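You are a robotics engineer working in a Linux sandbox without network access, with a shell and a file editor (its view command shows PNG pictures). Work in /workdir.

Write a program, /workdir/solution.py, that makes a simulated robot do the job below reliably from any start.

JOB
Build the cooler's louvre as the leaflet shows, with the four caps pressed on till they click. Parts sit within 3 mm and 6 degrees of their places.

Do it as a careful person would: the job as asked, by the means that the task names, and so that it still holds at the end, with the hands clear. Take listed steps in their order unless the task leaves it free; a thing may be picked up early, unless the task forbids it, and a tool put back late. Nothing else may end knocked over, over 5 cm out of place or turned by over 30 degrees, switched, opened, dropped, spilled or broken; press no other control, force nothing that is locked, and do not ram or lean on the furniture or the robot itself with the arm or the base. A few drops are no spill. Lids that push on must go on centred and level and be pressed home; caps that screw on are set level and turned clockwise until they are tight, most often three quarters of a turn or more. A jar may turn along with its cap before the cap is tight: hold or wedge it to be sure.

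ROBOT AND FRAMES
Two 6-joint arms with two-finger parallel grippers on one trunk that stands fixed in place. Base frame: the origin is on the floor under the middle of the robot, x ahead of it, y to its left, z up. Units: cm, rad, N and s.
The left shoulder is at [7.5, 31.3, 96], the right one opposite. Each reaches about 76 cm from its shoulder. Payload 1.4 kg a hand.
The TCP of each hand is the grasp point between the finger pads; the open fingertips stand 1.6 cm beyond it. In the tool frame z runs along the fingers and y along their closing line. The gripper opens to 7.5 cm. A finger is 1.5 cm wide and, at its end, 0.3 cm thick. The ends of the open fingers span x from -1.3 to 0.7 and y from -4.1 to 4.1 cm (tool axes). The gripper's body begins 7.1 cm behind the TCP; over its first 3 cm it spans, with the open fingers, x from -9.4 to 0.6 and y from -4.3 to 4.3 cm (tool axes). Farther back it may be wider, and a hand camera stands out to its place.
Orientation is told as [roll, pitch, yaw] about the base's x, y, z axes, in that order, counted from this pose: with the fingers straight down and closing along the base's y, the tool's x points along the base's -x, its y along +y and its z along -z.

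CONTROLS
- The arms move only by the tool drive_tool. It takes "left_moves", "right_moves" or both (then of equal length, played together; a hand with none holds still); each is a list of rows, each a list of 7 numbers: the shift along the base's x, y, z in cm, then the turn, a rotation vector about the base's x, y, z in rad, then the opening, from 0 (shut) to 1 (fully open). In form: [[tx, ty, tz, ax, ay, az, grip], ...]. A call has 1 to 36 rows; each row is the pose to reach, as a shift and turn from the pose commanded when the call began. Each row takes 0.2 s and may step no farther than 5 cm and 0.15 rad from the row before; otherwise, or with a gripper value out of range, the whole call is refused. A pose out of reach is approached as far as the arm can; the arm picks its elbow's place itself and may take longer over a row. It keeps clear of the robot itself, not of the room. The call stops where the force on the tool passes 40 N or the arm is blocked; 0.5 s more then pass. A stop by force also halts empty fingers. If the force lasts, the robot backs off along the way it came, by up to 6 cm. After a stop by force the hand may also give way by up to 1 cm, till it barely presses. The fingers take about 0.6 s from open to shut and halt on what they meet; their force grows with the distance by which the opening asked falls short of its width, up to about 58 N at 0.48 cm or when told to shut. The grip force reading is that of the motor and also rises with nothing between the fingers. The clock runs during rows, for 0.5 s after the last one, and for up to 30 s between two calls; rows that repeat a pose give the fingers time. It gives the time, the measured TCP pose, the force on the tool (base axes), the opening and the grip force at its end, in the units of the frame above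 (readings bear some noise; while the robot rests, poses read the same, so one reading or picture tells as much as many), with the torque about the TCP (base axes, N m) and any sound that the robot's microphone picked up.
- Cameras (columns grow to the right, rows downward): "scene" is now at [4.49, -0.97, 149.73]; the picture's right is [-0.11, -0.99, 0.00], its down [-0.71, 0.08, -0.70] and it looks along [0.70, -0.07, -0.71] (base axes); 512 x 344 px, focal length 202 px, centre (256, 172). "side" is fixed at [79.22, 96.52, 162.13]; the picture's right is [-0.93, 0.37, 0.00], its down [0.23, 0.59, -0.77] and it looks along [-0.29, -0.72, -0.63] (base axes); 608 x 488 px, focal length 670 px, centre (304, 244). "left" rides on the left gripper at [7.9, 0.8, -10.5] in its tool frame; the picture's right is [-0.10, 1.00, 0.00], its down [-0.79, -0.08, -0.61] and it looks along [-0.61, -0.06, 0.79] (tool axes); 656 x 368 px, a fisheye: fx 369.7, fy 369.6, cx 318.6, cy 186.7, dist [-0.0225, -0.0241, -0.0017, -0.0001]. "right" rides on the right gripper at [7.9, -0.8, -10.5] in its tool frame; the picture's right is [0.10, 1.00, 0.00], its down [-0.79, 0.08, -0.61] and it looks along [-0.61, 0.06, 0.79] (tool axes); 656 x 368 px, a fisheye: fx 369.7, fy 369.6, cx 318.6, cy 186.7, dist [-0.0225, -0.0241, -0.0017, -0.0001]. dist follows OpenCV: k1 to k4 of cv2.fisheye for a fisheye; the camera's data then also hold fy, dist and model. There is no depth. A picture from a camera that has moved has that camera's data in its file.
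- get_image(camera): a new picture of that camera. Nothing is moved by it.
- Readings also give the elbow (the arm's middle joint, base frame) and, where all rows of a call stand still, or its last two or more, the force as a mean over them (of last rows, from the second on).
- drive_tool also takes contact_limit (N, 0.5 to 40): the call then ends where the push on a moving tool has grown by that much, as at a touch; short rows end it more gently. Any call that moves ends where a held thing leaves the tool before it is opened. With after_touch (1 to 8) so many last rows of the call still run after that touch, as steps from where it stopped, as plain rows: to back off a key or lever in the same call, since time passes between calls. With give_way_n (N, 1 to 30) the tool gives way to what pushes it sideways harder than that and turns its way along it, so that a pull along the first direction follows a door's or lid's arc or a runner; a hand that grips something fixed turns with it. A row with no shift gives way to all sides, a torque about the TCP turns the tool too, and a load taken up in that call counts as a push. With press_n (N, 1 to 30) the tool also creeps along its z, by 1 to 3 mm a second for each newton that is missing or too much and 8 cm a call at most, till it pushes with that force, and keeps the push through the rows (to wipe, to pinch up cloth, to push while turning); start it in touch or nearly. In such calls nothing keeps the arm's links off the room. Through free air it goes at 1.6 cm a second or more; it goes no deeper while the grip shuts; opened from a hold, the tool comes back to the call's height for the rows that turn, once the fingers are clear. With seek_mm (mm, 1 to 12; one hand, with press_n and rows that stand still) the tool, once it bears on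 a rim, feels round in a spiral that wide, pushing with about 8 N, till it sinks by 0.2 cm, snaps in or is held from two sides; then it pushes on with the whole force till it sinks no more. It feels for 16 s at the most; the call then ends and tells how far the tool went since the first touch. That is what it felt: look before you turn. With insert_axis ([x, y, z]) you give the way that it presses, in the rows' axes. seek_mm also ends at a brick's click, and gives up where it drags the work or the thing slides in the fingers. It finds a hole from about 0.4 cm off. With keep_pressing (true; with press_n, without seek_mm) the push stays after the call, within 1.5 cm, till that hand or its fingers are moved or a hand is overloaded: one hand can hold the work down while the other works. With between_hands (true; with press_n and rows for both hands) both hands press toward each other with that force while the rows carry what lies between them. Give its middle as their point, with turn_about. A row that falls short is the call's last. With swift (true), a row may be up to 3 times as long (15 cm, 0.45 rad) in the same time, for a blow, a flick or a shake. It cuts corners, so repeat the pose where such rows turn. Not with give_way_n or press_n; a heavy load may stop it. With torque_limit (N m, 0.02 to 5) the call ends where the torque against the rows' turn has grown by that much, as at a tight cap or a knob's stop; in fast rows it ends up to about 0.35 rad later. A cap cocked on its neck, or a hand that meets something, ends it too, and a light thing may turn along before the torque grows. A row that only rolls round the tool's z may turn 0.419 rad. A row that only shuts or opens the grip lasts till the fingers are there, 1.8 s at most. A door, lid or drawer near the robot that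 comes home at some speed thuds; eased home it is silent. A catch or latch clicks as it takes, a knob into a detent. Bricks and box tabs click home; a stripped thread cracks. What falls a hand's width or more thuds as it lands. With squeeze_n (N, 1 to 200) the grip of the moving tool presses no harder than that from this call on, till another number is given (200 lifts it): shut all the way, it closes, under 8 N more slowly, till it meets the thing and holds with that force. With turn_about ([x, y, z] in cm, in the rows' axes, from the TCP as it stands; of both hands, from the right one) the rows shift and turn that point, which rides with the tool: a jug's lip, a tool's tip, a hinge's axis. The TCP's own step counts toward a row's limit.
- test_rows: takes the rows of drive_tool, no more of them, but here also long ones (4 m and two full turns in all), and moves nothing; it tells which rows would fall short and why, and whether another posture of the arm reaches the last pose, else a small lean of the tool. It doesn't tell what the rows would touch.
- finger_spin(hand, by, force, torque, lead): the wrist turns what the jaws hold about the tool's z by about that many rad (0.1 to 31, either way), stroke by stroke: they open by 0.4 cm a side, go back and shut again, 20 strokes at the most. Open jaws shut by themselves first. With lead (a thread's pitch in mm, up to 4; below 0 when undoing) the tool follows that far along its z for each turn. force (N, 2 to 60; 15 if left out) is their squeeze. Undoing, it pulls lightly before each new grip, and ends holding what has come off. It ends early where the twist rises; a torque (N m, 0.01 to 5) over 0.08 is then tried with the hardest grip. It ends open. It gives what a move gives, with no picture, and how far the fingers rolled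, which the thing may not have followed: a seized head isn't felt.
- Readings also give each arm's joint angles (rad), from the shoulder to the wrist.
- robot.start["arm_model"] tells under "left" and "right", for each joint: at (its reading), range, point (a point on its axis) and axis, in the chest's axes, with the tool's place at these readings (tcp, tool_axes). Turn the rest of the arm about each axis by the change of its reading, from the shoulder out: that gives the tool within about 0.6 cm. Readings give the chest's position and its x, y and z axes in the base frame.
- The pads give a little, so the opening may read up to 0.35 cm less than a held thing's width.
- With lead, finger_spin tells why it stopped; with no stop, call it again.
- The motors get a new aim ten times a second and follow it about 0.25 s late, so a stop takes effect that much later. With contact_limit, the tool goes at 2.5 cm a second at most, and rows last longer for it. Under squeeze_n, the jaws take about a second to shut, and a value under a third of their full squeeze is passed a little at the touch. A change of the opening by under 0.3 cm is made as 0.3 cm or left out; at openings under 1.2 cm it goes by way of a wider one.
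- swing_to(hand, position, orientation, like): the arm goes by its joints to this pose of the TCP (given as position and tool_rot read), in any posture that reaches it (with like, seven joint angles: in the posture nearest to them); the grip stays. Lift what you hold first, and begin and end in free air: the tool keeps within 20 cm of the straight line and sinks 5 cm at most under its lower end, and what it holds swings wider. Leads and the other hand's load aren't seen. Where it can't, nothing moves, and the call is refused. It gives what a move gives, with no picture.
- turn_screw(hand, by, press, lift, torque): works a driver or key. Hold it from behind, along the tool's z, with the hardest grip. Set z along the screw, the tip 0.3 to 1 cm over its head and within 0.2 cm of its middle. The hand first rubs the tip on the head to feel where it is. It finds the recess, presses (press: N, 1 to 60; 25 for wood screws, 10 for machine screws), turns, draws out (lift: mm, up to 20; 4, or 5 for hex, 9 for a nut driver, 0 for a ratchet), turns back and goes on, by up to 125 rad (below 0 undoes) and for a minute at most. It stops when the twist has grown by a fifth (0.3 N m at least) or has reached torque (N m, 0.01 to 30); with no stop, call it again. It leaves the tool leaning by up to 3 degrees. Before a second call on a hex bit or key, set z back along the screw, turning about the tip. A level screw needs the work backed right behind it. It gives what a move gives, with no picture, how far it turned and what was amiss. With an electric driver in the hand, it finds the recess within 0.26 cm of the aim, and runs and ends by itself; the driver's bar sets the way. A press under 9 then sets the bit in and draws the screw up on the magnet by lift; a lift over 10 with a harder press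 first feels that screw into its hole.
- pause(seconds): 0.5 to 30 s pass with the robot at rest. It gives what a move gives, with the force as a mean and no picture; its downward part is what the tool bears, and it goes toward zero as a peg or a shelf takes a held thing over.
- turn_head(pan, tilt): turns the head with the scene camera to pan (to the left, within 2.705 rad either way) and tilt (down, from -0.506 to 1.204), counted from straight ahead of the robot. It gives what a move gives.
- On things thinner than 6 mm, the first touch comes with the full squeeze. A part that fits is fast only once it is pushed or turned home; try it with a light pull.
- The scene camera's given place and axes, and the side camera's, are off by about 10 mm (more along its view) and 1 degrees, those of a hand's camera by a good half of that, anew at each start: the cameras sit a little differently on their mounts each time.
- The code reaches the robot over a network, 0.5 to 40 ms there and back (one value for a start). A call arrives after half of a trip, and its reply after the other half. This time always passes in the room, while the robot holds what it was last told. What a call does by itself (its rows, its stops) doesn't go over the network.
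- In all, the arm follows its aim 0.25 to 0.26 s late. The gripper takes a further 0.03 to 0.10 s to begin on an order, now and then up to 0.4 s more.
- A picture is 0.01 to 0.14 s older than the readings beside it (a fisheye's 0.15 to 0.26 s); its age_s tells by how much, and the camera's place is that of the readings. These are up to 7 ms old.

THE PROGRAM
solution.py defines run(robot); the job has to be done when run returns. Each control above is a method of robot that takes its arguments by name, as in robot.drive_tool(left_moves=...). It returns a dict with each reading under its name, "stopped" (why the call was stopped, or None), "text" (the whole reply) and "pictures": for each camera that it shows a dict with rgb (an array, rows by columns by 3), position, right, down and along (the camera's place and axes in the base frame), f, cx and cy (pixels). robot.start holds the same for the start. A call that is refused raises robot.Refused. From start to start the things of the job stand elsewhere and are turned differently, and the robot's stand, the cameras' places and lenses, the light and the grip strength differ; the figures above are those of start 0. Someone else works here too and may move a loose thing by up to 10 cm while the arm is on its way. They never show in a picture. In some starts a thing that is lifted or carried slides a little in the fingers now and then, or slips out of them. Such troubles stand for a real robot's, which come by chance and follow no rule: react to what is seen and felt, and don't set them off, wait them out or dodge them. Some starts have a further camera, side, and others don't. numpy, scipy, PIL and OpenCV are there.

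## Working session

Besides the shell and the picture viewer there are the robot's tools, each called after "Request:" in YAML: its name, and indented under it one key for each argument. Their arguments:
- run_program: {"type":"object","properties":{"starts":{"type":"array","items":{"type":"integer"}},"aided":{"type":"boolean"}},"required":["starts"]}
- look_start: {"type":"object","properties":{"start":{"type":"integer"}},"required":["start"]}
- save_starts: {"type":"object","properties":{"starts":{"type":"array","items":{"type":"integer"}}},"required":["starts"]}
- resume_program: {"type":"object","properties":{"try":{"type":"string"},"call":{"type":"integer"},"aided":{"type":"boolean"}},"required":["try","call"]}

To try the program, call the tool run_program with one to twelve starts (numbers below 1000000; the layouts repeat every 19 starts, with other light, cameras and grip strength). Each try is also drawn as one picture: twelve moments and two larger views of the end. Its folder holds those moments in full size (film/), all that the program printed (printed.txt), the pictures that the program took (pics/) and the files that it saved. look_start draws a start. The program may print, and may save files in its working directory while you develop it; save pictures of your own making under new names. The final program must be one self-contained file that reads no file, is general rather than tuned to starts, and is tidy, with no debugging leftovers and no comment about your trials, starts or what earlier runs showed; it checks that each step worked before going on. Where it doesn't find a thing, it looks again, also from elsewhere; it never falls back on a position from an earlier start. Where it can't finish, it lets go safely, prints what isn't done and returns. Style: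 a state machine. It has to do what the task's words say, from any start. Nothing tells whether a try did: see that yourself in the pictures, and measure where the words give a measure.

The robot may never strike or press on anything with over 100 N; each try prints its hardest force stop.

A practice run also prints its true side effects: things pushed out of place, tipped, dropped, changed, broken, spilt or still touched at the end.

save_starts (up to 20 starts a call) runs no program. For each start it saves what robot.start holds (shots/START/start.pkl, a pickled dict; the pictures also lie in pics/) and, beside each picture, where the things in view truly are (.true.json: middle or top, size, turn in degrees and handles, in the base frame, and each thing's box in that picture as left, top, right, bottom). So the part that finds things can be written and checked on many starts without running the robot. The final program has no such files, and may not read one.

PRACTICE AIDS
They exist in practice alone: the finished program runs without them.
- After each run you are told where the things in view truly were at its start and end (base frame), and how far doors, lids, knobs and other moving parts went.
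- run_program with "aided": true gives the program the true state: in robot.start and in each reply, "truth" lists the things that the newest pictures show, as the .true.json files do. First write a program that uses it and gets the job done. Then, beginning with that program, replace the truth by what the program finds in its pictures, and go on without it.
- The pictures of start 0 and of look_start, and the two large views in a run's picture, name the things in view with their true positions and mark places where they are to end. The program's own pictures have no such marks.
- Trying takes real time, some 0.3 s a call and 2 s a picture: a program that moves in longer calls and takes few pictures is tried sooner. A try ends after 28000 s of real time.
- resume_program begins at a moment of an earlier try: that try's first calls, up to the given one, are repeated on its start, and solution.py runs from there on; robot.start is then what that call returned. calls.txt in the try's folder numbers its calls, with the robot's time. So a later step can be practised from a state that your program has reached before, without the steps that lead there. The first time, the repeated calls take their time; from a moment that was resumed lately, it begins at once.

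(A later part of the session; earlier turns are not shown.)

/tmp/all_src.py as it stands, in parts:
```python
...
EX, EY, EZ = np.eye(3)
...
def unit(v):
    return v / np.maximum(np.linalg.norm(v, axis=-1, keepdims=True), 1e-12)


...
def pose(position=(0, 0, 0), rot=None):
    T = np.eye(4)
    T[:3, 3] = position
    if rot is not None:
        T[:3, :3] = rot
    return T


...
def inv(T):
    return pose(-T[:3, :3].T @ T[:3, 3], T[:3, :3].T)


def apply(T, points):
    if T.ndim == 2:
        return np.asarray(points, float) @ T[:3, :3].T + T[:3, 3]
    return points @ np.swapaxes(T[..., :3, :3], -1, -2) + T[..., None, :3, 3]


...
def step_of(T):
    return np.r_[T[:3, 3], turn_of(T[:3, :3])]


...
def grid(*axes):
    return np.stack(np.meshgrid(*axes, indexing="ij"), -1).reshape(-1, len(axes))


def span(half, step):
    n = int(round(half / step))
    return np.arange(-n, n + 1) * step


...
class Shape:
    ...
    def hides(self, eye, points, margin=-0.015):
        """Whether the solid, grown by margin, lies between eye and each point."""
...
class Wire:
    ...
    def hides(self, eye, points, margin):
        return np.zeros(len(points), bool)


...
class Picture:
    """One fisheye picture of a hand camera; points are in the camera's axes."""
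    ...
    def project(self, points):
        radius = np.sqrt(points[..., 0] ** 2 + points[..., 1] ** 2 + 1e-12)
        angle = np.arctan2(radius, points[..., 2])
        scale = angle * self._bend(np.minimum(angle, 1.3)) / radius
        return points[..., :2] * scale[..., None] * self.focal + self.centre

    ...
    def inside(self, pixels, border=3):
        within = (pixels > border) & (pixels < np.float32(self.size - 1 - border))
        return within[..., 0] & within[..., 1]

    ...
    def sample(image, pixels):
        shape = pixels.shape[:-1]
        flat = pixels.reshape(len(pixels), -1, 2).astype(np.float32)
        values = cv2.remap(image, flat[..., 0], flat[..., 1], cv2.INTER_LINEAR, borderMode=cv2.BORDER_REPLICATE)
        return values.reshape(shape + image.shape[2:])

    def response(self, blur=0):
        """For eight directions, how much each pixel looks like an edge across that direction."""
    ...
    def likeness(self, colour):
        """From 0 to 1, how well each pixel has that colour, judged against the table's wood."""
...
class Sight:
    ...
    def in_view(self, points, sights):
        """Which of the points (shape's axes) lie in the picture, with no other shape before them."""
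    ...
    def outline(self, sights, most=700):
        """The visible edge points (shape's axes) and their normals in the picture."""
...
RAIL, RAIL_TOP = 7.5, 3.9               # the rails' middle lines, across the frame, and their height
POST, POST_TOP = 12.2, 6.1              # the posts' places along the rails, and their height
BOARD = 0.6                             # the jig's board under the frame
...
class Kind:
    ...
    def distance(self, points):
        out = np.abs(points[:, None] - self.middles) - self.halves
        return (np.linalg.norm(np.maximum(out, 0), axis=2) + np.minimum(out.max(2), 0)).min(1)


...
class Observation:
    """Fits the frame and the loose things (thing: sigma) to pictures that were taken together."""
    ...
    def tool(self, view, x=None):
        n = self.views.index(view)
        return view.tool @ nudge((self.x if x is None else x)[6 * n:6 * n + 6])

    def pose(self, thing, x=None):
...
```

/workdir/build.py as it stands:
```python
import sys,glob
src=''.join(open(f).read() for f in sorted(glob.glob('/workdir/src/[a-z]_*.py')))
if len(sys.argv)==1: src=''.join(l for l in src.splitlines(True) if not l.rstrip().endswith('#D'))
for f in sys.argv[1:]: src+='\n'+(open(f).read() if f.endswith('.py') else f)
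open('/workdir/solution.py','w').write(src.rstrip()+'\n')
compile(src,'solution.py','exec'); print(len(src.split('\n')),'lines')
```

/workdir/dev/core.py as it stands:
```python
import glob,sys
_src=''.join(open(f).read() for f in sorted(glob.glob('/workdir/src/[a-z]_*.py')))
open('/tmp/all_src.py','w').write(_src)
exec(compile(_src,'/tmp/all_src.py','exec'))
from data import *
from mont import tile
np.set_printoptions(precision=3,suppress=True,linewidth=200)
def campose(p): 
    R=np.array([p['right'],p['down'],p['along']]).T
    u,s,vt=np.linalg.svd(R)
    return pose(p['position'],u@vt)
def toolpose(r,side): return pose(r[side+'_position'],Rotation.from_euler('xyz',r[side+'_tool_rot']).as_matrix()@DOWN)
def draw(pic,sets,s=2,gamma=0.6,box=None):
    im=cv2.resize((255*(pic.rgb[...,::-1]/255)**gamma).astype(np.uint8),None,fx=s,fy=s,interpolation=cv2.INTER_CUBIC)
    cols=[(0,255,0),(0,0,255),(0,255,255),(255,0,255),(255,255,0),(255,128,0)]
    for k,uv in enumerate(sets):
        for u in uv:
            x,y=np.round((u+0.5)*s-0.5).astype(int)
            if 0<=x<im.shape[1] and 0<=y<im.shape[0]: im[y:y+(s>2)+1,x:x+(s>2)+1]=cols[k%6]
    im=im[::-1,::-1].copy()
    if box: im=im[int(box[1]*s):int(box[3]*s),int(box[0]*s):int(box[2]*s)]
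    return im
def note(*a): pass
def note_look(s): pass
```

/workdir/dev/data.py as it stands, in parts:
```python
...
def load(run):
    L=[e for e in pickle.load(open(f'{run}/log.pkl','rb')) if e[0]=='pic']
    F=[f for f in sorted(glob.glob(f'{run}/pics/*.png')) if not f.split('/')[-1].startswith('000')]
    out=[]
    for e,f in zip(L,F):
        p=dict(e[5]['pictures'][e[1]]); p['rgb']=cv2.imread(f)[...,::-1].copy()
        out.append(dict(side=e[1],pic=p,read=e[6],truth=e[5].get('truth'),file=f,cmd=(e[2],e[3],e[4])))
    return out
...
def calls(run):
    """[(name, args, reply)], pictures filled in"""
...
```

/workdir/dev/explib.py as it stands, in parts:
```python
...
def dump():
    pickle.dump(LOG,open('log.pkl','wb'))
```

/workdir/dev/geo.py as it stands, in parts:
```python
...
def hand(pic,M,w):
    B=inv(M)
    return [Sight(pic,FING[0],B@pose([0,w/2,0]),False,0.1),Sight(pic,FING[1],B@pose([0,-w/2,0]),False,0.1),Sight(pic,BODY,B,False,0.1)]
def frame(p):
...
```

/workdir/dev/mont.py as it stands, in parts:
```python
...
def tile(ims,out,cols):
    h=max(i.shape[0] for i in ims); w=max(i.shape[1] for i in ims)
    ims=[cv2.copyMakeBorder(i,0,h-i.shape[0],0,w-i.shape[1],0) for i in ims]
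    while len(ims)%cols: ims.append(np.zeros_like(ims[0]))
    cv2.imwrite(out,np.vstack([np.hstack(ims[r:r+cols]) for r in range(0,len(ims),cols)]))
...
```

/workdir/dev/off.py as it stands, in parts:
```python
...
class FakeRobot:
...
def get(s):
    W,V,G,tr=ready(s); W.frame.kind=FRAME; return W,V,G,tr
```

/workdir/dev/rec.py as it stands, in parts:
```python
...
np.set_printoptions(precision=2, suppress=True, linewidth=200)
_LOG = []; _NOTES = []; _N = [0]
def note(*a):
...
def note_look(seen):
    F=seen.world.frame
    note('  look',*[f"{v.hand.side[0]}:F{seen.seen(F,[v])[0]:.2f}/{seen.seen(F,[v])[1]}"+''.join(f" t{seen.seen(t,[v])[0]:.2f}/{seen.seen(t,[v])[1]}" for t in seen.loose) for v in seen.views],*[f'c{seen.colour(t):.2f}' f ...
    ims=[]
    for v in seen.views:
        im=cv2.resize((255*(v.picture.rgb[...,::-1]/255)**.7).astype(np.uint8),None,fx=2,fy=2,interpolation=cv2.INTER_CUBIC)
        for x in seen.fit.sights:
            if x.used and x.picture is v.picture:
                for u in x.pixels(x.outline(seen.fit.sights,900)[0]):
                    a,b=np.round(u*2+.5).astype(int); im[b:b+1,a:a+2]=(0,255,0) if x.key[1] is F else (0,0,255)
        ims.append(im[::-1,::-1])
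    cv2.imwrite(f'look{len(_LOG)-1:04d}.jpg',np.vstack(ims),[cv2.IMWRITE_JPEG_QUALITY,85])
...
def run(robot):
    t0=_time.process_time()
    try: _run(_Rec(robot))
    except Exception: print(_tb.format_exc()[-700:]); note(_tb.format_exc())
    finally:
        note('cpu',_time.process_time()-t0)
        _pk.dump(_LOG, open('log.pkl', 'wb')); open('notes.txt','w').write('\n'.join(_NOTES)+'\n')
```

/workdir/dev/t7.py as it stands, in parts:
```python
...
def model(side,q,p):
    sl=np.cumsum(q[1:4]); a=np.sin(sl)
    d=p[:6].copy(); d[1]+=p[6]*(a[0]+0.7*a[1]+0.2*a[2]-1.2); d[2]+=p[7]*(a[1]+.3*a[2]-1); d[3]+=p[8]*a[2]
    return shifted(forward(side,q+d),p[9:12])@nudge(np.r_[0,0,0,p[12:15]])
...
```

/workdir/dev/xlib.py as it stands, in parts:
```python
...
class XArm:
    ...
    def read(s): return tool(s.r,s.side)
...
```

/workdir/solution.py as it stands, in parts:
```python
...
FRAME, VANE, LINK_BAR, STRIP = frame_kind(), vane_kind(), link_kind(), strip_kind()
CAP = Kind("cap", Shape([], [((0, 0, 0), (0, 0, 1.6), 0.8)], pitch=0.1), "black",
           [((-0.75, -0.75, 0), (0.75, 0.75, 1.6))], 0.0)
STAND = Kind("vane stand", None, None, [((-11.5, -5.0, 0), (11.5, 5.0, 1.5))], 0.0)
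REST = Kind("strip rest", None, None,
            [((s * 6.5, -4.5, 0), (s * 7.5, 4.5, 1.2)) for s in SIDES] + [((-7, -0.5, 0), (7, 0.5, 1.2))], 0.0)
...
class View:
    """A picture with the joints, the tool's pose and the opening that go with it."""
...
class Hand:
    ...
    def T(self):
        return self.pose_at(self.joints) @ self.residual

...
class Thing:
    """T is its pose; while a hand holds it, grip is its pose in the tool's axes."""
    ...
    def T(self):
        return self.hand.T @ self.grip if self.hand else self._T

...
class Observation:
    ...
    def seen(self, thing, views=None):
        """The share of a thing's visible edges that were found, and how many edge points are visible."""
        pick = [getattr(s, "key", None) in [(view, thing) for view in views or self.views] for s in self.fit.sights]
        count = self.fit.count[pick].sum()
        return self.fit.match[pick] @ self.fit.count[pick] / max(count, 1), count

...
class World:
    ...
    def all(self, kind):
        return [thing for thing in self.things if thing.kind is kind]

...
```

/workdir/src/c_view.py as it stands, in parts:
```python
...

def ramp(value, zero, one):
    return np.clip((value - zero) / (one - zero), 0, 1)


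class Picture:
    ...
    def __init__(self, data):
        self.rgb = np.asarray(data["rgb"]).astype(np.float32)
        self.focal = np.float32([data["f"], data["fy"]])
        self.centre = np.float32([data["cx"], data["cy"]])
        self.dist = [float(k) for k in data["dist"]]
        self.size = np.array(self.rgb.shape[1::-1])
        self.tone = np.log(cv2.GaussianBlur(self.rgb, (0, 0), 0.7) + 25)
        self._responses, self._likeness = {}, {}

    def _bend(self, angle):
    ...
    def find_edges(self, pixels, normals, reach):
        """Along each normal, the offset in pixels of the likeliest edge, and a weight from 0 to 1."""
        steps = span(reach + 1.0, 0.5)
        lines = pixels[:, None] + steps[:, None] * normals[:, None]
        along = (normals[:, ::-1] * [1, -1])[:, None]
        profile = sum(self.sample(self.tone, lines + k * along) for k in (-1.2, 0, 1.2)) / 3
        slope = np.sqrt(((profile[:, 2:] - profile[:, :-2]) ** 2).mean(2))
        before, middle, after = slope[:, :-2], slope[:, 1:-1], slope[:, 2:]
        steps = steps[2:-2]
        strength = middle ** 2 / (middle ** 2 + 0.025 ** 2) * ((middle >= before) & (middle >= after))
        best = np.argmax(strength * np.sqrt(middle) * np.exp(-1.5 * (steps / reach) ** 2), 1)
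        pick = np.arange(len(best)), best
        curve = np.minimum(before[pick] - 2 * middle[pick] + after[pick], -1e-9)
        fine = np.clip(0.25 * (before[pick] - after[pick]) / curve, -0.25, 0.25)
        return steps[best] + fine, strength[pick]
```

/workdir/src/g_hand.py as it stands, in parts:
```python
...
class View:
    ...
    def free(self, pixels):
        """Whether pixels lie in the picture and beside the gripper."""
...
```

```bash
cd /workdir; cat dev/crop.py dev/mont.py; python3 - <<'E'
import cv2
im=cv2.imread('runs/013_start4/look0092.jpg'); print(im.shape)
cv2.imwrite('/tmp/v.jpg',cv2.resize(im,None,fx=.7,fy=.7,interpolation=cv2.INTER_AREA))
E
```

```text
import sys,cv2,numpy as np
from mont import tile
def crop(f,x0,y0,x1,y1,s,gamma=0.7):
    im=cv2.imread(f)
    if im.shape[0]==368: im=im[::-1,::-1]
    im=im[y0:y1,x0:x1].astype(float); im=(im/im.max())**gamma*255
    return cv2.resize(im.astype(np.uint8),None,fx=s,fy=s,interpolation=cv2.INTER_CUBIC)
import sys,cv2,numpy as np
def mont(files,out,cols=2,scale=1.0,rot=True,gamma=0.7):
    ims=[]
    for f in files:
        im=cv2.imread(f)
        im=(255*(im/255.)**gamma).astype(np.uint8)
        if rot and im.shape[0]==368: im=im[::-1,::-1].copy()
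        im=cv2.resize(im,None,fx=scale,fy=scale,interpolation=cv2.INTER_CUBIC if scale>1 else cv2.INTER_AREA)
        cv2.putText(im,f.split('/')[-1][:-4],(5,15),0,0.5,(0,255,255),1)
        ims.append(im)
    tile(ims,out,cols)
def tile(ims,out,cols):
    h=max(i.shape[0] for i in ims); w=max(i.shape[1] for i in ims)
    ims=[cv2.copyMakeBorder(i,0,h-i.shape[0],0,w-i.shape[1],0) for i in ims]
    while len(ims)%cols: ims.append(np.zeros_like(ims[0]))
    cv2.imwrite(out,np.vstack([np.hstack(ims[r:r+cols]) for r in range(0,len(ims),cols)]))
if __name__=='__main__':
    mont(sys.argv[3:],'/tmp/m.png',int(sys.argv[1]),float(sys.argv[2]))
(1472, 1312, 3)
```

View /tmp/v.jpg

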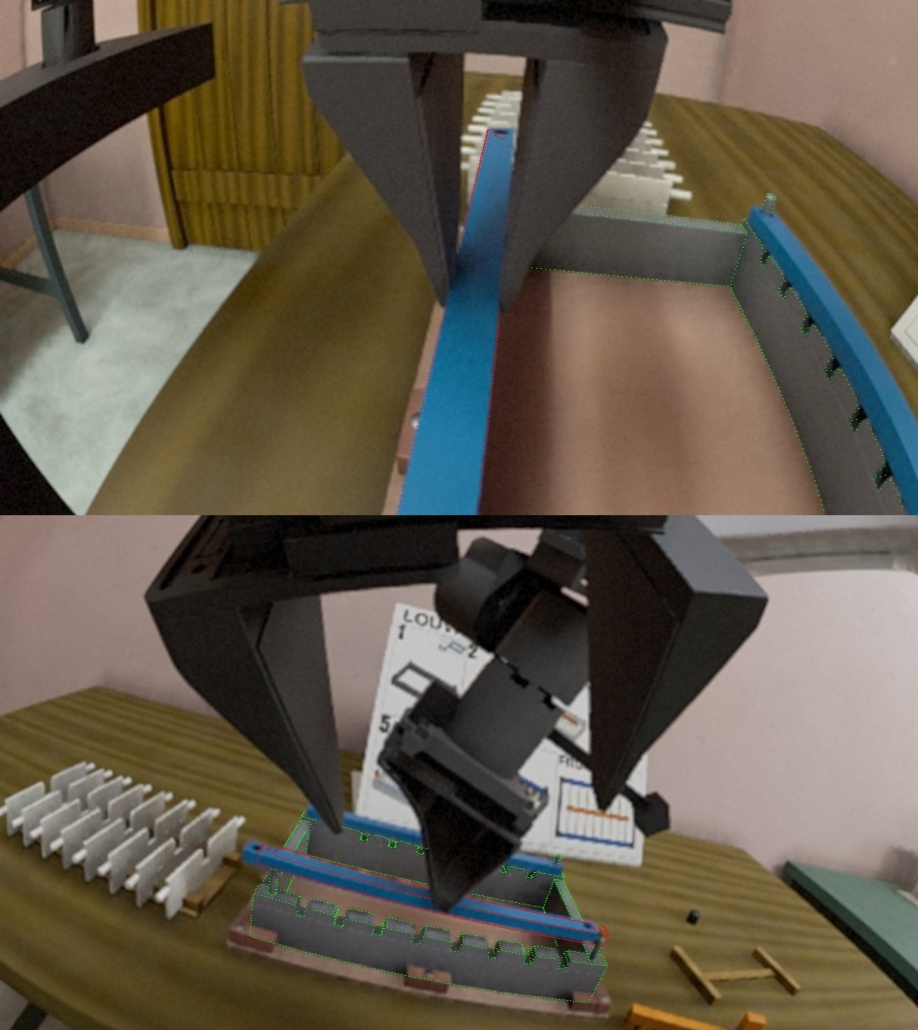

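```bash
cd /workdir; python3 - <<'E'
s=open('dev/rec.py').read()
s=s.replace("_LOG = []; _NOTES = []; _N = [0]","_LOG = []; _NOTES = []; _SNAPS = {}")
s=s.replace("""    F=seen.world.frame
""","""    F=seen.world.frame; W=seen.world
    _SNAPS[len(_LOG)-1]=dict(hands=[dict(mount=h.mount,residual=h.residual,joints=h.joints,width=h.width,lag=h.lag) for h in W.hands],model=W.hands[0].model.x.copy(),
        things=[(t.kind.name,t._T,t.hand and t.hand.side,t.grip,t in W.things) for t in seen.shown+[t for t in W.things if t not in seen.shown]],
        loose=[(seen.shown.index(t),seen.sigma.reshape(-1,6)[len(seen.views)+k]) for k,t in enumerate(seen.loose)],views=[v.hand.side for v in seen.views],x=seen.x)
""")
s=s.replace("_pk.dump(_LOG, open('log.pkl', 'wb'));","_pk.dump(_LOG, open('log.pkl', 'wb')); _pk.dump(_SNAPS, open('snaps.pkl', 'wb'));")
open('dev/rec.py','w').write(s)
E
python3 build.py dev/x6.py dev/rec.py
cat > dev/replay.py <<'E'
"""replay.py RUN [solution]: runs a solution against a run's recorded replies"""
import sys,os,shutil
sys.path.insert(0,'/workdir/dev')
from data import calls
run=f'/workdir/runs/{sys.argv[1]}'; L=calls(run)
class R:
    class Refused(Exception): pass
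    start=L[0][2]; n=0
    def __getattr__(s,name):
        def f(**kw):
            R.n+=1; e=L[R.n]; assert e[0]==name,(R.n,e[0],name)
            if 'refused' in e[2]: raise R.Refused(e[2]['refused'])
            return e[2]
        return f
d=f'/tmp/replay_{sys.argv[1]}'; os.makedirs(d,exist_ok=True); os.chdir(d)
f=sys.argv[2] if len(sys.argv)>2 else '/workdir/solution.py'
g={}; exec(compile(open(f).read(),f,'exec'),g); g['run'](R())
if not os.path.exists(run+'/snaps.pkl'): shutil.copy('snaps.pkl',run)
E
cat >> dev/off.py <<'E'
_CALLS={}
def snapshot(run,n):
    """the world, views and loose things at a look of a run"""
    run=f'/workdir/runs/{run}'
    if run not in _CALLS: _CALLS[run]=calls(run),pickle.load(open(run+'/snaps.pkl','rb'))
    L,S=_CALLS[run]; s=S[n]; W=World(FakeRobot(L[0][2])); H=dict(zip(('left','right'),W.hands)); W.hands[0].model.x=s['model'].copy()
    for h,d in zip(W.hands,s['hands']): h.__dict__.update(d)
    K={k.name:k for k in (FRAME,VANE,LINK_BAR,STRIP,CAP,STAND,REST)}; T=[]
    for name,P,side,grip,known in s['things']:
        t=Thing(K[name],P); t.hand=H.get(side); t.grip=grip; T.append(t)
        if t.hand: t.hand.load=t
        if known: W.things.append(t)
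    W.frame=W.all(FRAME)[0]
    V=[View(H[side],L[n-len(s['views'])+1+k][2]['pictures'][side]) for k,side in enumerate(s['views'])]
    return W,V,{T[i]:sg for i,sg in s['loose']}
def looks(run): return sorted(pickle.load(open(f'/workdir/runs/{run}/snaps.pkl','rb')))
E
cat dev/par.sh; cd dev; (python3 replay.py 013_start4 | tail -1 & python3 replay.py 013_start3 | tail -1; wait; python3 replay.py 013_start12 | tail -1); for s in 3 4 12; do diff <(grep -v cpu /tmp/replay_013_start$s/notes.txt | head -100) <(grep -v cpu ../runs/013_start$s/notes.txt| head -100) | head -4; done; ls ../runs/013_start*/snaps.pkl
```

```text
1662 lines
#!/bin/bash
# par.sh script "args1" "args2"
export OMP_NUM_THREADS=1 OPENBLAS_NUM_THREADS=1
python3 $1 $2 > /tmp/a.txt 2>&1 & sleep 1; python3 $1 $3 > /tmp/b.txt 2>&1; wait; tail -q -n ${4:-15} /tmp/a.txt /tmp/b.txt

90c90
<   File "/workdir/solution.py", line 1657, in run
---
>   File "solution.py", line 1654, in run
../runs/013_start12/snaps.pkl
../runs/013_start3/snaps.pkl
../runs/013_start4/snaps.pkl
```

```bash
cd /workdir; cat > dev/t17.py <<'E'
from off import *
def scan(sights, mine, axis, shifts):
    edge, colour = np.zeros((2,len(shifts)))
    for sight in mine:
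        picture, shape = sight.picture, sight.shape
        points, normals = sight.outline(sights)
        if len(points) < 4: continue
        way = sight.pixels(points + 0.05 * axis) - sight.pixels(points)
        across = np.abs((unit(way) * normals).sum(1)) > 0.4
        if across.any():
            pixels = sight.pixels(points[across] + shifts[:, None, None] * axis)
            u, v = np.moveaxis(np.clip(pixels + 0.5, 0, picture.size - 1).astype(int), -1, 0)
            direction = np.round(np.arctan2(normals[across, 1], normals[across, 0]) * 8 / np.pi).astype(int) % 8
            edge += picture.response(0.8)[direction, v, u].sum(1)
        tips = grid([-13,13],span(0.5,0.25),[0.2,0.5,0.8]); out=np.sign(tips@axis)[:,None]*axis
        eye=inv(sight.T)[:3,3]
        for d in (-0.5,-0.3,-0.15,0.15,0.3,0.5):
            p=tips+d*out
            ok=sight.in_view(p,sights)
            if d>0: ok&=~shape.hides(eye,eye+3*(p-eye),0.05)
            if ok.any(): colour-=np.sign(d)*picture.sample(picture.likeness(sight.colour),sight.pixels(p[ok]+shifts[:,None,None]*axis)).sum(1)
    return edge,colour
for run in sys.argv[1:]:
  for n in looks(run):
    W,V,loose=snapshot(run,n); t=list(loose)[0]
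    if t.kind is not STRIP: continue
    seen=Observation(W,V,loose); S=seen.fit.sights; mine=[s for s in S if s.used and s.key[1] is t]
    sh=span(1.5,0.04); e,c=scan(S,mine,EX,sh)
    g=inv(seen.tool(V[0]))@seen.pose(t); 
    print(run[4:],n,len(V),'held' if t.hand else 'free',f'edge {sh[e.argmax()]:.2f} ({e.max():.0f} vs {e[len(sh)//2]:.0f}) colour {sh[c.argmax()]:.2f} ({c.max():.0f} vs {c[len(sh)//2]:.0f}) gripx {inv(g)[0,3]:.2f} -> {inv(g)[0,3]-sh[(e+.3*c).argmax()]:.2f}  sig {np.sqrt(seen.fit.covariance[-6,-6]):.2f}')
E
cd dev; ./par.sh t17.py "013_start4" "013_start3" 40
```

```text
start4 20 1 free edge -0.04 (19 vs 19) colour -0.08 (45 vs 45) gripx -0.59 -> -0.55  sig 0.19
start4 22 1 free edge 0.00 (23 vs 23) colour -0.20 (43 vs 43) gripx -0.46 -> -0.46  sig 0.19
start4 29 2 held edge 0.20 (40 vs 39) colour 0.00 (124 vs 124) gripx -0.74 -> -0.78  sig 0.06
start4 39 2 held edge 0.00 (51 vs 51) colour -0.08 (130 vs 127) gripx -0.79 -> -0.75  sig 0.05
start4 48 2 held edge 0.04 (48 vs 48) colour -0.12 (129 vs 126) gripx -0.82 -> -0.74  sig 0.06
start4 52 2 held edge -0.08 (46 vs 46) colour -0.12 (94 vs 85) gripx -0.90 -> -0.82  sig 0.05
start4 56 2 free edge 0.08 (35 vs 34) colour -0.12 (81 vs 76) gripx -0.90 -> -0.82  sig 0.05
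start4 59 1 free edge -0.08 (23 vs 23) colour -1.52 (45 vs 45) gripx -0.23 -> -0.15  sig 0.28
start4 62 1 free edge -0.04 (22 vs 22) colour -1.24 (45 vs 45) gripx -0.50 -> -0.46  sig 0.29
start4 70 2 held edge 1.20 (55 vs 17) colour 1.20 (117 vs 43) gripx -0.69 -> -1.89  sig 0.08
start4 78 2 held edge 1.12 (52 vs 23) colour 1.20 (113 vs 40) gripx -0.71 -> -1.91  sig 0.07
start4 84 2 held edge 1.04 (52 vs 23) colour 1.12 (116 vs 43) gripx -0.72 -> -1.80  sig 0.08
start4 89 2 held edge 1.00 (55 vs 24) colour 1.12 (115 vs 44) gripx -0.72 -> -1.80  sig 0.08
start4 92 2 held edge 1.08 (50 vs 32) colour 1.04 (89 vs 49) gripx -0.70 -> -1.78  sig 0.07
start4 99 2 held edge 1.00 (52 vs 25) colour 1.04 (115 vs 48) gripx -0.78 -> -1.82  sig 0.08
start4 106 2 held edge 0.84 (48 vs 23) colour 0.96 (115 vs 53) gripx -0.81 -> -1.73  sig 0.08
start4 110 2 held edge 1.04 (51 vs 20) colour 1.12 (116 vs 43) gripx -0.84 -> -1.92  sig 0.08
start4 120 2 held edge 1.08 (50 vs 21) colour 1.12 (115 vs 42) gripx -0.86 -> -1.94  sig 0.07
start4 123 2 held edge 1.00 (54 vs 25) colour 1.04 (102 vs 43) gripx -0.87 -> -1.87  sig 0.07
start4 133 2 held edge 0.72 (54 vs 26) colour 0.80 (114 vs 59) gripx -0.99 -> -1.75  sig 0.09
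start4 142 2 held edge 0.60 (57 vs 41) colour 0.60 (111 vs 77) gripx -1.11 -> -1.71  sig 0.09
start4 149 2 held edge 0.64 (53 vs 29) colour 0.68 (118 vs 64) gripx -1.15 -> -1.83  sig 0.07
start4 154 2 held edge 0.64 (51 vs 32) colour 0.68 (116 vs 66) gripx -1.15 -> -1.79  sig 0.08
start4 157 2 held edge 0.48 (55 vs 40) colour 0.56 (105 vs 72) gripx -1.17 -> -1.73  sig 0.08
start4 161 2 held edge 0.44 (48 vs 41) colour 0.44 (108 vs 88) gripx -1.23 -> -1.67  sig 0.08
start4 165 2 held edge 0.44 (49 vs 43) colour 0.48 (108 vs 85) gripx -1.23 -> -1.67  sig 0.07
start4 168 2 held edge 0.60 (52 vs 40) colour 0.64 (103 vs 76) gripx -1.24 -> -1.84  sig 0.07
start4 170 2 held edge 0.56 (52 vs 40) colour 0.68 (103 vs 76) gripx -1.26 -> -1.86  sig 0.07
start4 174 2 free edge 0.16 (25 vs 24) colour -1.52 (0 vs 0) gripx -1.47 -> -1.63  sig 0.06
start3 20 1 free edge -0.08 (26 vs 25) colour 0.04 (45 vs 45) gripx 0.28 -> 0.32  sig 0.28
start3 22 1 free edge 0.04 (26 vs 26) colour -1.40 (45 vs 45) gripx -0.26 -> -0.30  sig 0.27
start3 29 2 held edge 0.32 (16 vs 12) colour 0.08 (86 vs 85) gripx -0.30 -> -0.42  sig 0.08
start3 35 2 held edge 0.16 (22 vs 22) colour -0.04 (89 vs 88) gripx -0.47 -> -0.43  sig 0.05
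start3 39 2 held edge -0.12 (23 vs 22) colour -0.12 (89 vs 86) gripx -0.52 -> -0.40  sig 0.05
start3 43 2 held edge -0.12 (21 vs 21) colour -0.16 (89 vs 85) gripx -0.53 -> -0.41  sig 0.05
start3 47 2 held edge -0.04 (23 vs 23) colour -0.16 (69 vs 64) gripx -0.58 -> -0.46  sig 0.06
start3 51 2 free edge 0.00 (35 vs 35) colour -0.08 (88 vs 86) gripx -0.60 -> -0.52  sig 0.06
start3 53 1 free edge -0.04 (21 vs 21) colour -0.04 (28 vs 28) gripx 0.21 -> 0.25  sig 0.28
start3 56 1 free edge 0.04 (25 vs 25) colour -1.52 (45 vs 45) gripx -0.27 -> -0.31  sig 0.27
start3 63 2 held edge 0.08 (49 vs 48) colour -0.12 (61 vs 60) gripx -0.15 -> -0.19  sig 0.05
start3 72 2 held edge 0.00 (48 vs 48) colour -0.16 (88 vs 86) gripx -0.19 -> -0.15  sig 0.05
start3 79 2 held edge 0.04 (49 vs 48) colour -0.08 (84 vs 84) gripx -0.18 -> -0.22  sig 0.05
start3 82 2 held edge 0.04 (50 vs 50) colour -0.16 (86 vs 84) gripx -0.18 -> -0.18  sig 0.05
start3 85 2 held edge 0.04 (46 vs 46) colour -0.08 (87 vs 86) gripx -0.16 -> -0.16  sig 0.05
start3 90 2 held edge 0.08 (50 vs 50) colour -0.08 (85 vs 84) gripx -0.16 -> -0.20  sig 0.05
start3 94 2 held edge 0.08 (48 vs 48) colour -0.08 (87 vs 86) gripx -0.18 -> -0.22  sig 0.05
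start3 98 2 held edge 0.04 (47 vs 47) colour -0.12 (83 vs 82) gripx -0.18 -> -0.22  sig 0.05
start3 102 2 held edge 0.04 (50 vs 50) colour -0.08 (90 vs 89) gripx -0.16 -> -0.16  sig 0.05
start3 108 2 held edge 0.04 (49 vs 49) colour -0.12 (85 vs 84) gripx -0.17 -> -0.17  sig 0.05
start3 111 2 held edge 0.04 (47 vs 46) colour -0.08 (88 vs 86) gripx -0.16 -> -0.20  sig 0.05
start3 115 2 held edge 0.08 (49 vs 49) colour -0.12 (80 vs 79) gripx -0.18 -> -0.18  sig 0.05
start3 120 2 held edge 0.08 (48 vs 47) colour -0.08 (86 vs 84) gripx -0.19 -> -0.19  sig 0.05
start3 124 2 held edge 0.12 (49 vs 48) colour -0.04 (90 vs 90) gripx -0.16 -> -0.20  sig 0.05
start3 126 2 held edge 0.12 (49 vs 48) colour -0.04 (88 vs 87) gripx -0.14 -> -0.18  sig 0.05
start3 130 2 free edge -0.60 (19 vs 13) colour 0.56 (50 vs 23) gripx -1.07 -> -1.59  sig 0.07
```

```bash
cd /workdir; grep -v "^\[[0-9]*\]   look" runs/013_start3/notes.txt | cut -c1-170 | sed -n 8,62p | grep -v home; cat > dev/zoom.py <<'E'
from off import *
def zoom(seen,pts,half=22,s=7):
    ims=[]
    for v in seen.views:
        for P in pts:
            c=v.picture.project(apply(inv(seen.tool(v)@v.hand.mount),P))
            if not v.picture.inside(c,0): continue
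            x0,y0=np.round(c).astype(int)-half
            raw=cv2.copyMakeBorder((255*(v.picture.rgb[...,::-1]/255)**.7).astype(np.uint8),99,99,99,99,0)[y0+99:y0+99+2*half,x0+99:x0+99+2*half]
            a=cv2.resize(raw,None,fx=s,fy=s,interpolation=cv2.INTER_CUBIC); b=a.copy()
            for x in seen.fit.sights:
                if x.used and x.picture is v.picture:
                    for u in x.pixels(x.outline(seen.fit.sights,5000)[0]):
                        i,j=np.round((u-[x0,y0]+.5)*s-.5).astype(int)
                        if 0<=i<len(a) and 0<=j<len(a): b[j:j+2,i:i+2]=(0,255,0) if x.key[1] is seen.world.frame else (0,0,255)
            ims.append(np.vstack([a[::-1,::-1],b[::-1,::-1]]))
    return ims
if __name__=='__main__':
    ims=[]
    for n in sys.argv[2:]:
        W,V,loose=snapshot(sys.argv[1],int(n)); t=list(loose)[0]; seen=Observation(W,V,loose); T=seen.pose(t)
        print(n,step_of(inv(W.frame.T)@T))
        pts={STRIP:[(-12.2,0,0),(12.2,0,0)],VANE:[(0,-6.6,1),(0,6.6,1)],LINK_BAR:[(-9.8,0,0),(9.8,0,0)],CAP:[(0,0,0)]}[t.kind]
        ims+=zoom(seen,apply(T,pts))
    tile(ims,'/tmp/m.png',4)
E
cd dev; python3 zoom.py 013_start3 82 85
```

```text
[35] line keeper strip [ 0.11 -0.17  0.15 -0.01 -0.    0.01] [-3.2 -1.2 -0.4]
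[39] line keeper strip [ 0.11  0.03 -0.18 -0.01 -0.    0.  ] [-0.4  0.8 -0.3]
[43] line keeper strip [ 0.02  0.04 -0.11  0.   -0.    0.  ] [-0.4 -0.4  0.8]
[44] lower 0.44 [ 0.03 -0.02  0.5   0.    0.    0.  ] [ 0.2  0.3 -0.2]
[45] lower 0.00 [ 0.03 -0.02  0.04  0.    0.    0.  ] [-0.4  0.6 -1. ]
[47] in [ 0.08  0.02  1.19 -0.01 -0.    0.  ] [-0.4  0.6 -1. ]
[51] LEFT keeper strip [ 0.01  0.03  0.09 -0.04  0.   -0.  ] True
[51] MOVE keeper strip right 4.97 lean -35 [ 0.   -0.57 -0.82 -0.1   0.6   1.36]
[53] take right keeper strip [-0.24 -0.26 -2.59 -0.    0.   -0.  ]
[56] take right keeper strip [ 0.09  0.15 -0.06 -0.01 -0.01  0.  ]
[57] down [-0.06 -0.01 -0.09  0.   -0.    0.  ] [ 0.9 -0.5  1.1]
[58] shut 1.64 31.50 [ 0.02 -0.02  0.02  0.01  0.   -0.  ]
[72] line keeper strip [ 0.1   0.04  0.01 -0.01  0.01  0.  ] [-1.4  1.3  0.4]
[79] line keeper strip [-0.1   0.02  0.01  0.    0.   -0.  ] [0.2 0.2 0.4]
[82] line keeper strip [-0.02  0.03 -0.   -0.    0.   -0.  ] [ 0.5 -0.1 -0.7]
[83] lower 0.55 [ 0.07 -0.21  0.96 -0.01 -0.   -0.  ] [ 0.9 -0.4  0.4]
[85] HELD UP [ 0.1  -0.2   1.92 -0.01 -0.   -0.  ]
[90] line keeper strip [ 0.04 -0.03  0.09 -0.   -0.   -0.  ] [-0.2 -0.2  0.3]
[91] lower 0.64 [ 0.13 -0.16  0.94 -0.01 -0.    0.  ] [-0.7 -0.2 -0.2]
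[92] lower 0.00 [ 0.18 -0.61  0.9  -0.03 -0.   -0.  ] [-0.8 -0.3  1.8]
[94] HELD UP [ 0.21 -0.53  1.93 -0.03 -0.   -0.  ]
[98] line keeper strip [-0.04 -0.09  0.03  0.   -0.01  0.  ] [-0.3  0.  -0.4]
[102] line keeper strip [-0.03 -0.02 -0.08 -0.    0.01 -0.01] [-0.2 -0.7 -0.8]
[108] line keeper strip [ 0.02  0.03 -0.07 -0.   -0.   -0.  ] [-0.5  0.2 -0.2]
[109] lower 0.48 [ 0.12 -0.27  0.92 -0.01 -0.    0.  ] [-0.6 -0.7  1.5]
[111] HELD UP [ 0.09 -0.29  1.92 -0.01 -0.   -0.  ]
[115] line keeper strip [ 0.05 -0.02 -0.01 -0.   -0.    0.01] [-0.2 -0.4  0.4]
[120] line keeper strip [ 0.06  0.03  0.   -0.    0.   -0.  ] [ 0.5 -0.3  0.7]
[121] lower 0.55 [ 0.1  -0.14  0.93 -0.01 -0.   -0.  ] [-0.1 -0.3  0.7]
[122] lower 0.00 [ 0.19 -0.51  0.9  -0.03 -0.   -0.  ] [-1.  -0.2  3.9]
[124] HELD UP [ 0.21 -0.51  1.91 -0.03  0.   -0.  ]
[126] in [ 0.2  -0.52  1.9  -0.03  0.   -0.  ] [-1.  -0.2  3.9]
[130] LEFT keeper strip [ 0.16 -1.01  2.02 -0.01  0.13 -0.07] False
[130] MOVE cap right 2.93 lean 0 [ 0.34  0.   -0.94 -0.5   0.    2.09]
[132] take right cap [-0.45 -0.22 -2.85 -0.01  0.02  0.01]
[136] take right cap [ 0.18  0.01  0.26  0.   -0.01 -0.  ]
[139] take right cap [-0.04 -0.05 -0.03 -0.    0.   -0.  ]
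[140] down [-0.07 -0.01 -0.05 -0.    0.   -0.  ] [-0.8  0.   4.7]
[141] shut 1.48 31.30 [-0.07 -0.01 -0.06  0.    0.   -0.  ]
82 [ 0.017 -7.526  6.399 -0.001 -0.004  3.14 ]
85 [-0.103 -7.305  5.816  0.007 -0.018  3.141]
```

View /tmp/m.png

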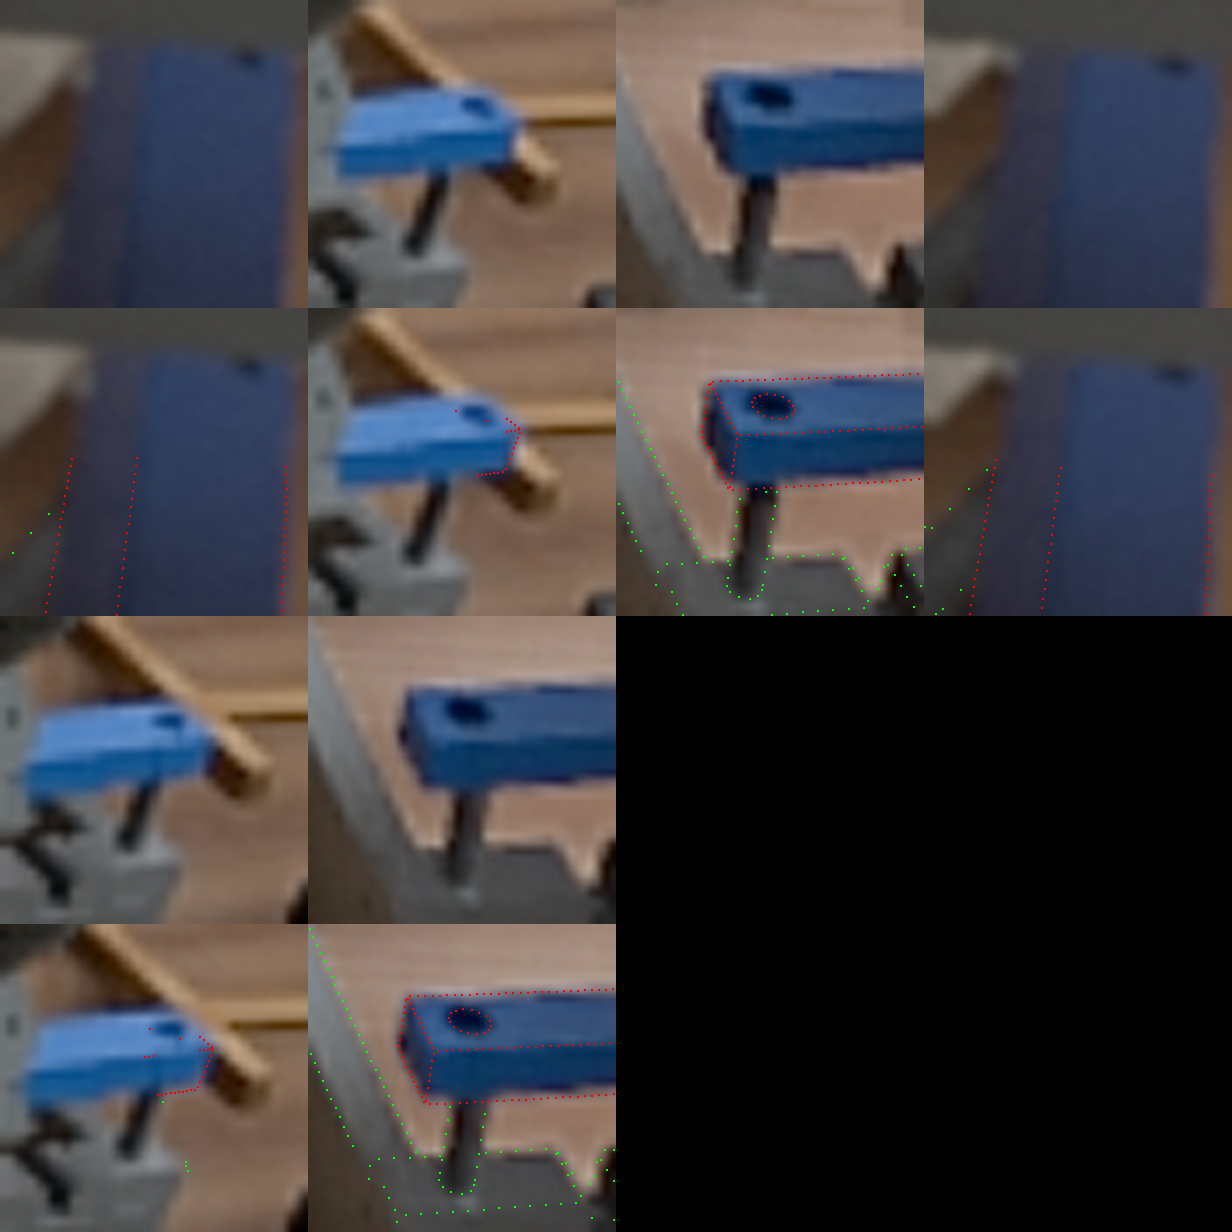

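```bash
cd /workdir/dev; cat > t18.py <<'E'
from zoom import *
ims=[]
W,V,loose=snapshot('013_start3',94); t=list(loose)[0]; seen=Observation(W,V,loose); ims+=zoom(seen,apply(seen.pose(t),[(12.2,0,0)]))[-1:]
best=[]
for run in ('013_start3','013_start12','013_start4'):
  for n in looks(run):
    W,V,loose=snapshot(run,n)
    for v in V:
      for P in grid([-POST,POST],[-RAIL,RAIL],[5.6]):
        if any(t.kind in (STRIP,CAP) and t.kind.distance(apply(inv(t.T)@W.frame.T,[P]))[0]<0.5 for t in W.things): continue
        c=apply(inv(v.camera)@W.frame.T,[P])
        if c[0,2]>1 and v.free(v.picture.project(c))[0]: best.append((np.linalg.norm(c),run,n,v.hand.side,P))
best.sort(key=lambda b:b[0])
for d,run,n,side,P in best[:12:4]:
    W,V,loose=snapshot(run,n); seen=Observation(W,V,loose); print(d,run,n,side,P)
    ims.append(zoom(seen,apply(W.frame.T,[P]),half=31,s=5)[0 if V[0].hand.side==side else -1])
tile(ims,'/tmp/m.png',4)
E
python3 t18.py
```

```text
13.333229687830542 013_start3 139 right [12.2 -7.5  5.6]
13.709414595471873 013_start3 149 right [12.2 -7.5  5.6]
13.977631159267759 013_start3 212 right [12.2  7.5  5.6]
```

View /tmp/m.png

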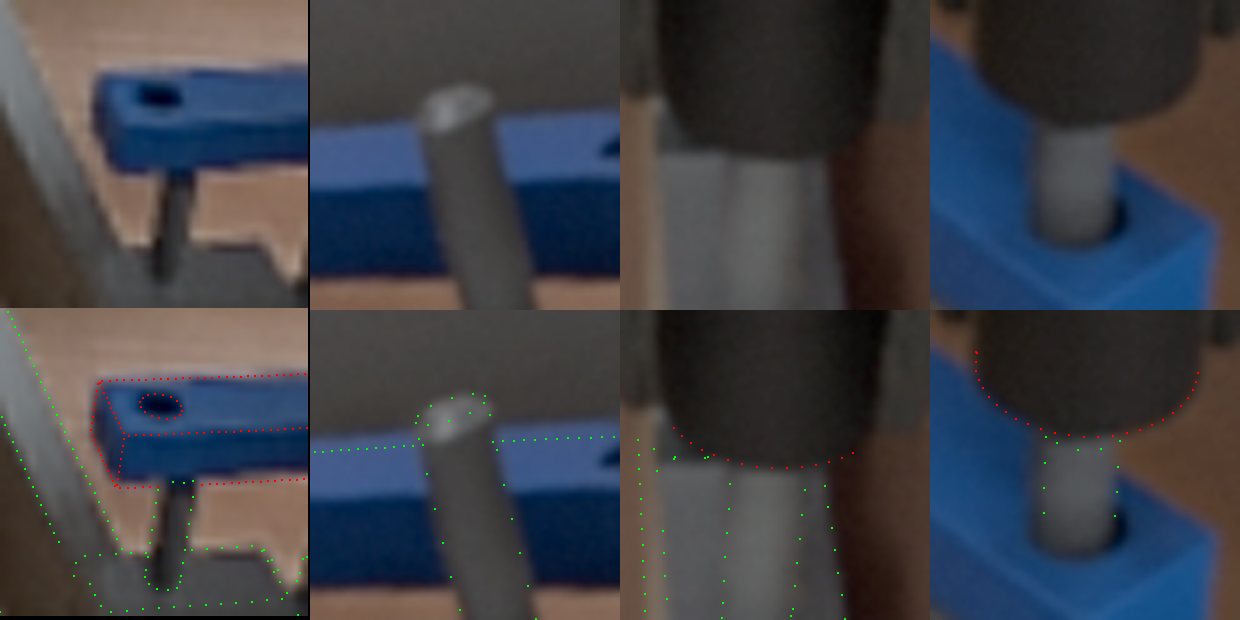

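```bash
cd /workdir/dev; cat > t19.py <<'E'
from off import *
import off,core
mode=sys.argv[1]
def find_edges(self, pixels, normals, reach):
    steps = span(reach + 1.0, 0.5)
    lines = pixels[:, None] + steps[:, None] * normals[:, None]
    along = (normals[:, ::-1] * [1, -1])[:, None]
    g=float(mode)
    if not hasattr(self,'lin'): self.lin=cv2.GaussianBlur(255*(self.rgb/255)**g, (0, 0), 0.7)
    profile = sum(self.sample(self.lin, lines + k * along) for k in (-1.2, 0, 1.2)) / 3
    m=profile.mean(1,keepdims=True)+.1; raw=255*(m/255)**(1/g)
    profile=profile/m/g*raw/(raw+25)
    slope = np.sqrt(((profile[:, 2:] - profile[:, :-2]) ** 2).mean(2))
    before, middle, after = slope[:, :-2], slope[:, 1:-1], slope[:, 2:]
    steps = steps[2:-2]
    strength = middle ** 2 / (middle ** 2 + 0.025 ** 2) * ((middle >= before) & (middle >= after))
    best = np.argmax(strength * np.sqrt(middle) * np.exp(-1.5 * (steps / reach) ** 2), 1)
    pick = np.arange(len(best)), best
    curve = np.minimum(before[pick] - 2 * middle[pick] + after[pick], -1e-9)
    fine = np.clip(0.25 * (before[pick] - after[pick]) / curve, -0.25, 0.25)
    return steps[best] + fine, strength[pick]
if mode!='log': Picture.find_edges=find_edges
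out=[];R={}
for run,ns in (('013_start3',(47,51,85,94,111,124)),('013_start4',(52,56)),('013_start12',None),('013_start3',range(132,400))):
  for n in looks(run):
    if ns is not None and n not in ns: continue
    W,V,loose=snapshot(run,n); t=list(loose)[0]
    if ns is None and n%3: continue
    if isinstance(ns,range) and n%3: continue
    if not t.hand and len(V)==1: loose[t]=loose[t]*[1,1,4,1,1,1]
    loose[t]=loose[t]*(2 if t.hand else 1)
    seen=Observation(W,V,loose); P=inv(W.frame.T)@seen.pose(t)
    if isinstance(ns,tuple): out.append(f'{n}:{P[1,3]:.2f},{P[2,3]-3.9:.2f}')
    for s in seen.fit.sights:
        if s.used:
            p,nn=s.outline(seen.fit.sights)
            if len(p)>10:
                m,w=s.picture.find_edges(s.pixels(p),nn,2.0); ok=(w>.5)&(np.abs(m)<1.5)
                if ok.sum()>5: R.setdefault(s.key[1].kind.name,[]).append(np.sqrt(np.mean(m[ok]**2)))
    if t.kind is CAP and not t.hand and P[2,3]<1: out.append(f'cap{P[2,3]+BOARD:.2f}')
print(mode,*out,{k:round(float(np.mean(v)),3) for k,v in R.items()})
E
./par.sh t19.py log 1.0; ./par.sh t19.py 2.2 1.5
```

```text
log 47:7.48,1.20 51:7.47,0.09 85:-7.30,1.91 94:-6.97,1.93 111:-7.22,1.92 124:-6.98,1.91 52:7.48,1.17 56:7.62,-0.02 cap-0.53 cap-0.15 cap-0.27 cap-0.78 cap-0.20 {'frame': 0.552, 'keeper strip': 0.545, 'cap': 0.534}
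1.0 47:7.50,1.17 51:7.49,0.07 85:-7.30,1.98 94:-6.98,1.98 111:-7.22,1.99 124:-7.00,1.97 52:7.51,1.12 56:7.58,0.03 cap-0.44 cap-0.13 cap-0.20 cap-0.70 cap-0.25 {'frame': 0.523, 'keeper strip': 0.467, 'cap': 0.527}
2.2 47:7.55,1.12 51:7.50,0.06 85:-7.29,1.98 94:-7.00,2.03 111:-7.21,1.99 124:-7.00,1.99 52:7.57,1.07 56:7.45,0.14 cap-0.35 cap-0.05 cap-0.06 cap-0.36 cap-0.19 {'frame': 0.557, 'keeper strip': 0.444, 'cap': 0.502}
1.5 47:7.52,1.15 51:7.50,0.06 85:-7.30,1.99 94:-6.98,2.00 111:-7.21,2.00 124:-7.01,1.99 52:7.54,1.08 56:7.51,0.08 cap-0.31 cap-0.09 cap-0.14 cap-0.55 cap-0.22 {'frame': 0.531, 'keeper strip': 0.442, 'cap': 0.511}
```

```bash
cd /workdir; python3 - <<'E'
s=open('src/c_view.py').read()
s=s.replace("""        self.tone = np.log(cv2.GaussianBlur(self.rgb, (0, 0), 0.7) + 25)
""","""        self.tone = np.log(cv2.GaussianBlur(self.rgb, (0, 0), 0.7) + 25)
        self.light = cv2.GaussianBlur(self.rgb ** GAMMA, (0, 0), 0.7)
""")
s=s.replace("""        profile = sum(self.sample(self.tone, lines + k * along) for k in (-1.2, 0, 1.2)) / 3
""","""        profile = sum(self.sample(self.light, lines + k * along) for k in (-1.2, 0, 1.2)) / 3
        mean = profile.mean(1, keepdims=True) + 1
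        profile = profile / (GAMMA * mean * (1 + 25 / mean ** (1 / GAMMA)))
""")
s=s.replace("""def ramp(value""","""GAMMA = 1.6                             # a blurred edge is steepest at its true place in brightness to this power


def ramp(value""")
open('src/c_view.py','w').write(s)
E
cd dev; cat > t18.py <<'E'
from zoom import *
ims=[]
for run in ('013_start3','013_start12'):
  k=0
  for n in looks(run):
    W,V,loose=snapshot(run,n); t=list(loose)[0]
    if t.kind is CAP and not t.hand:
        k+=1
        if k in (2,4):
            seen=Observation(W,V,loose); print(run,n,step_of(inv(W.frame.T)@seen.pose(t)),seen.seen(W.frame))
            ims.append(zoom(seen,apply(seen.pose(t),[(0,0,.8)]),half=38,s=4)[0])
tile(ims,'/tmp/m.png',4)
E
python3 t18.py
```

```text
013_start3 136 [20.944 -6.869 -0.742 -0.001 -0.001  1.513] (np.float64(0.5827379822731018), np.int64(467))
013_start3 168 [12.267 -7.478  4.851 -0.146 -0.016  2.976] (np.float64(0.7356644461029455), np.int64(1330))
013_start12 194 [18.988 -5.227 -0.699  0.     0.002  1.943] (np.float64(0.6381264328956604), np.int64(526))
013_start12 221 [12.135 -7.371  4.708  0.078 -0.037  2.276] (np.float64(0.7101970613002777), np.int64(1400))
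```

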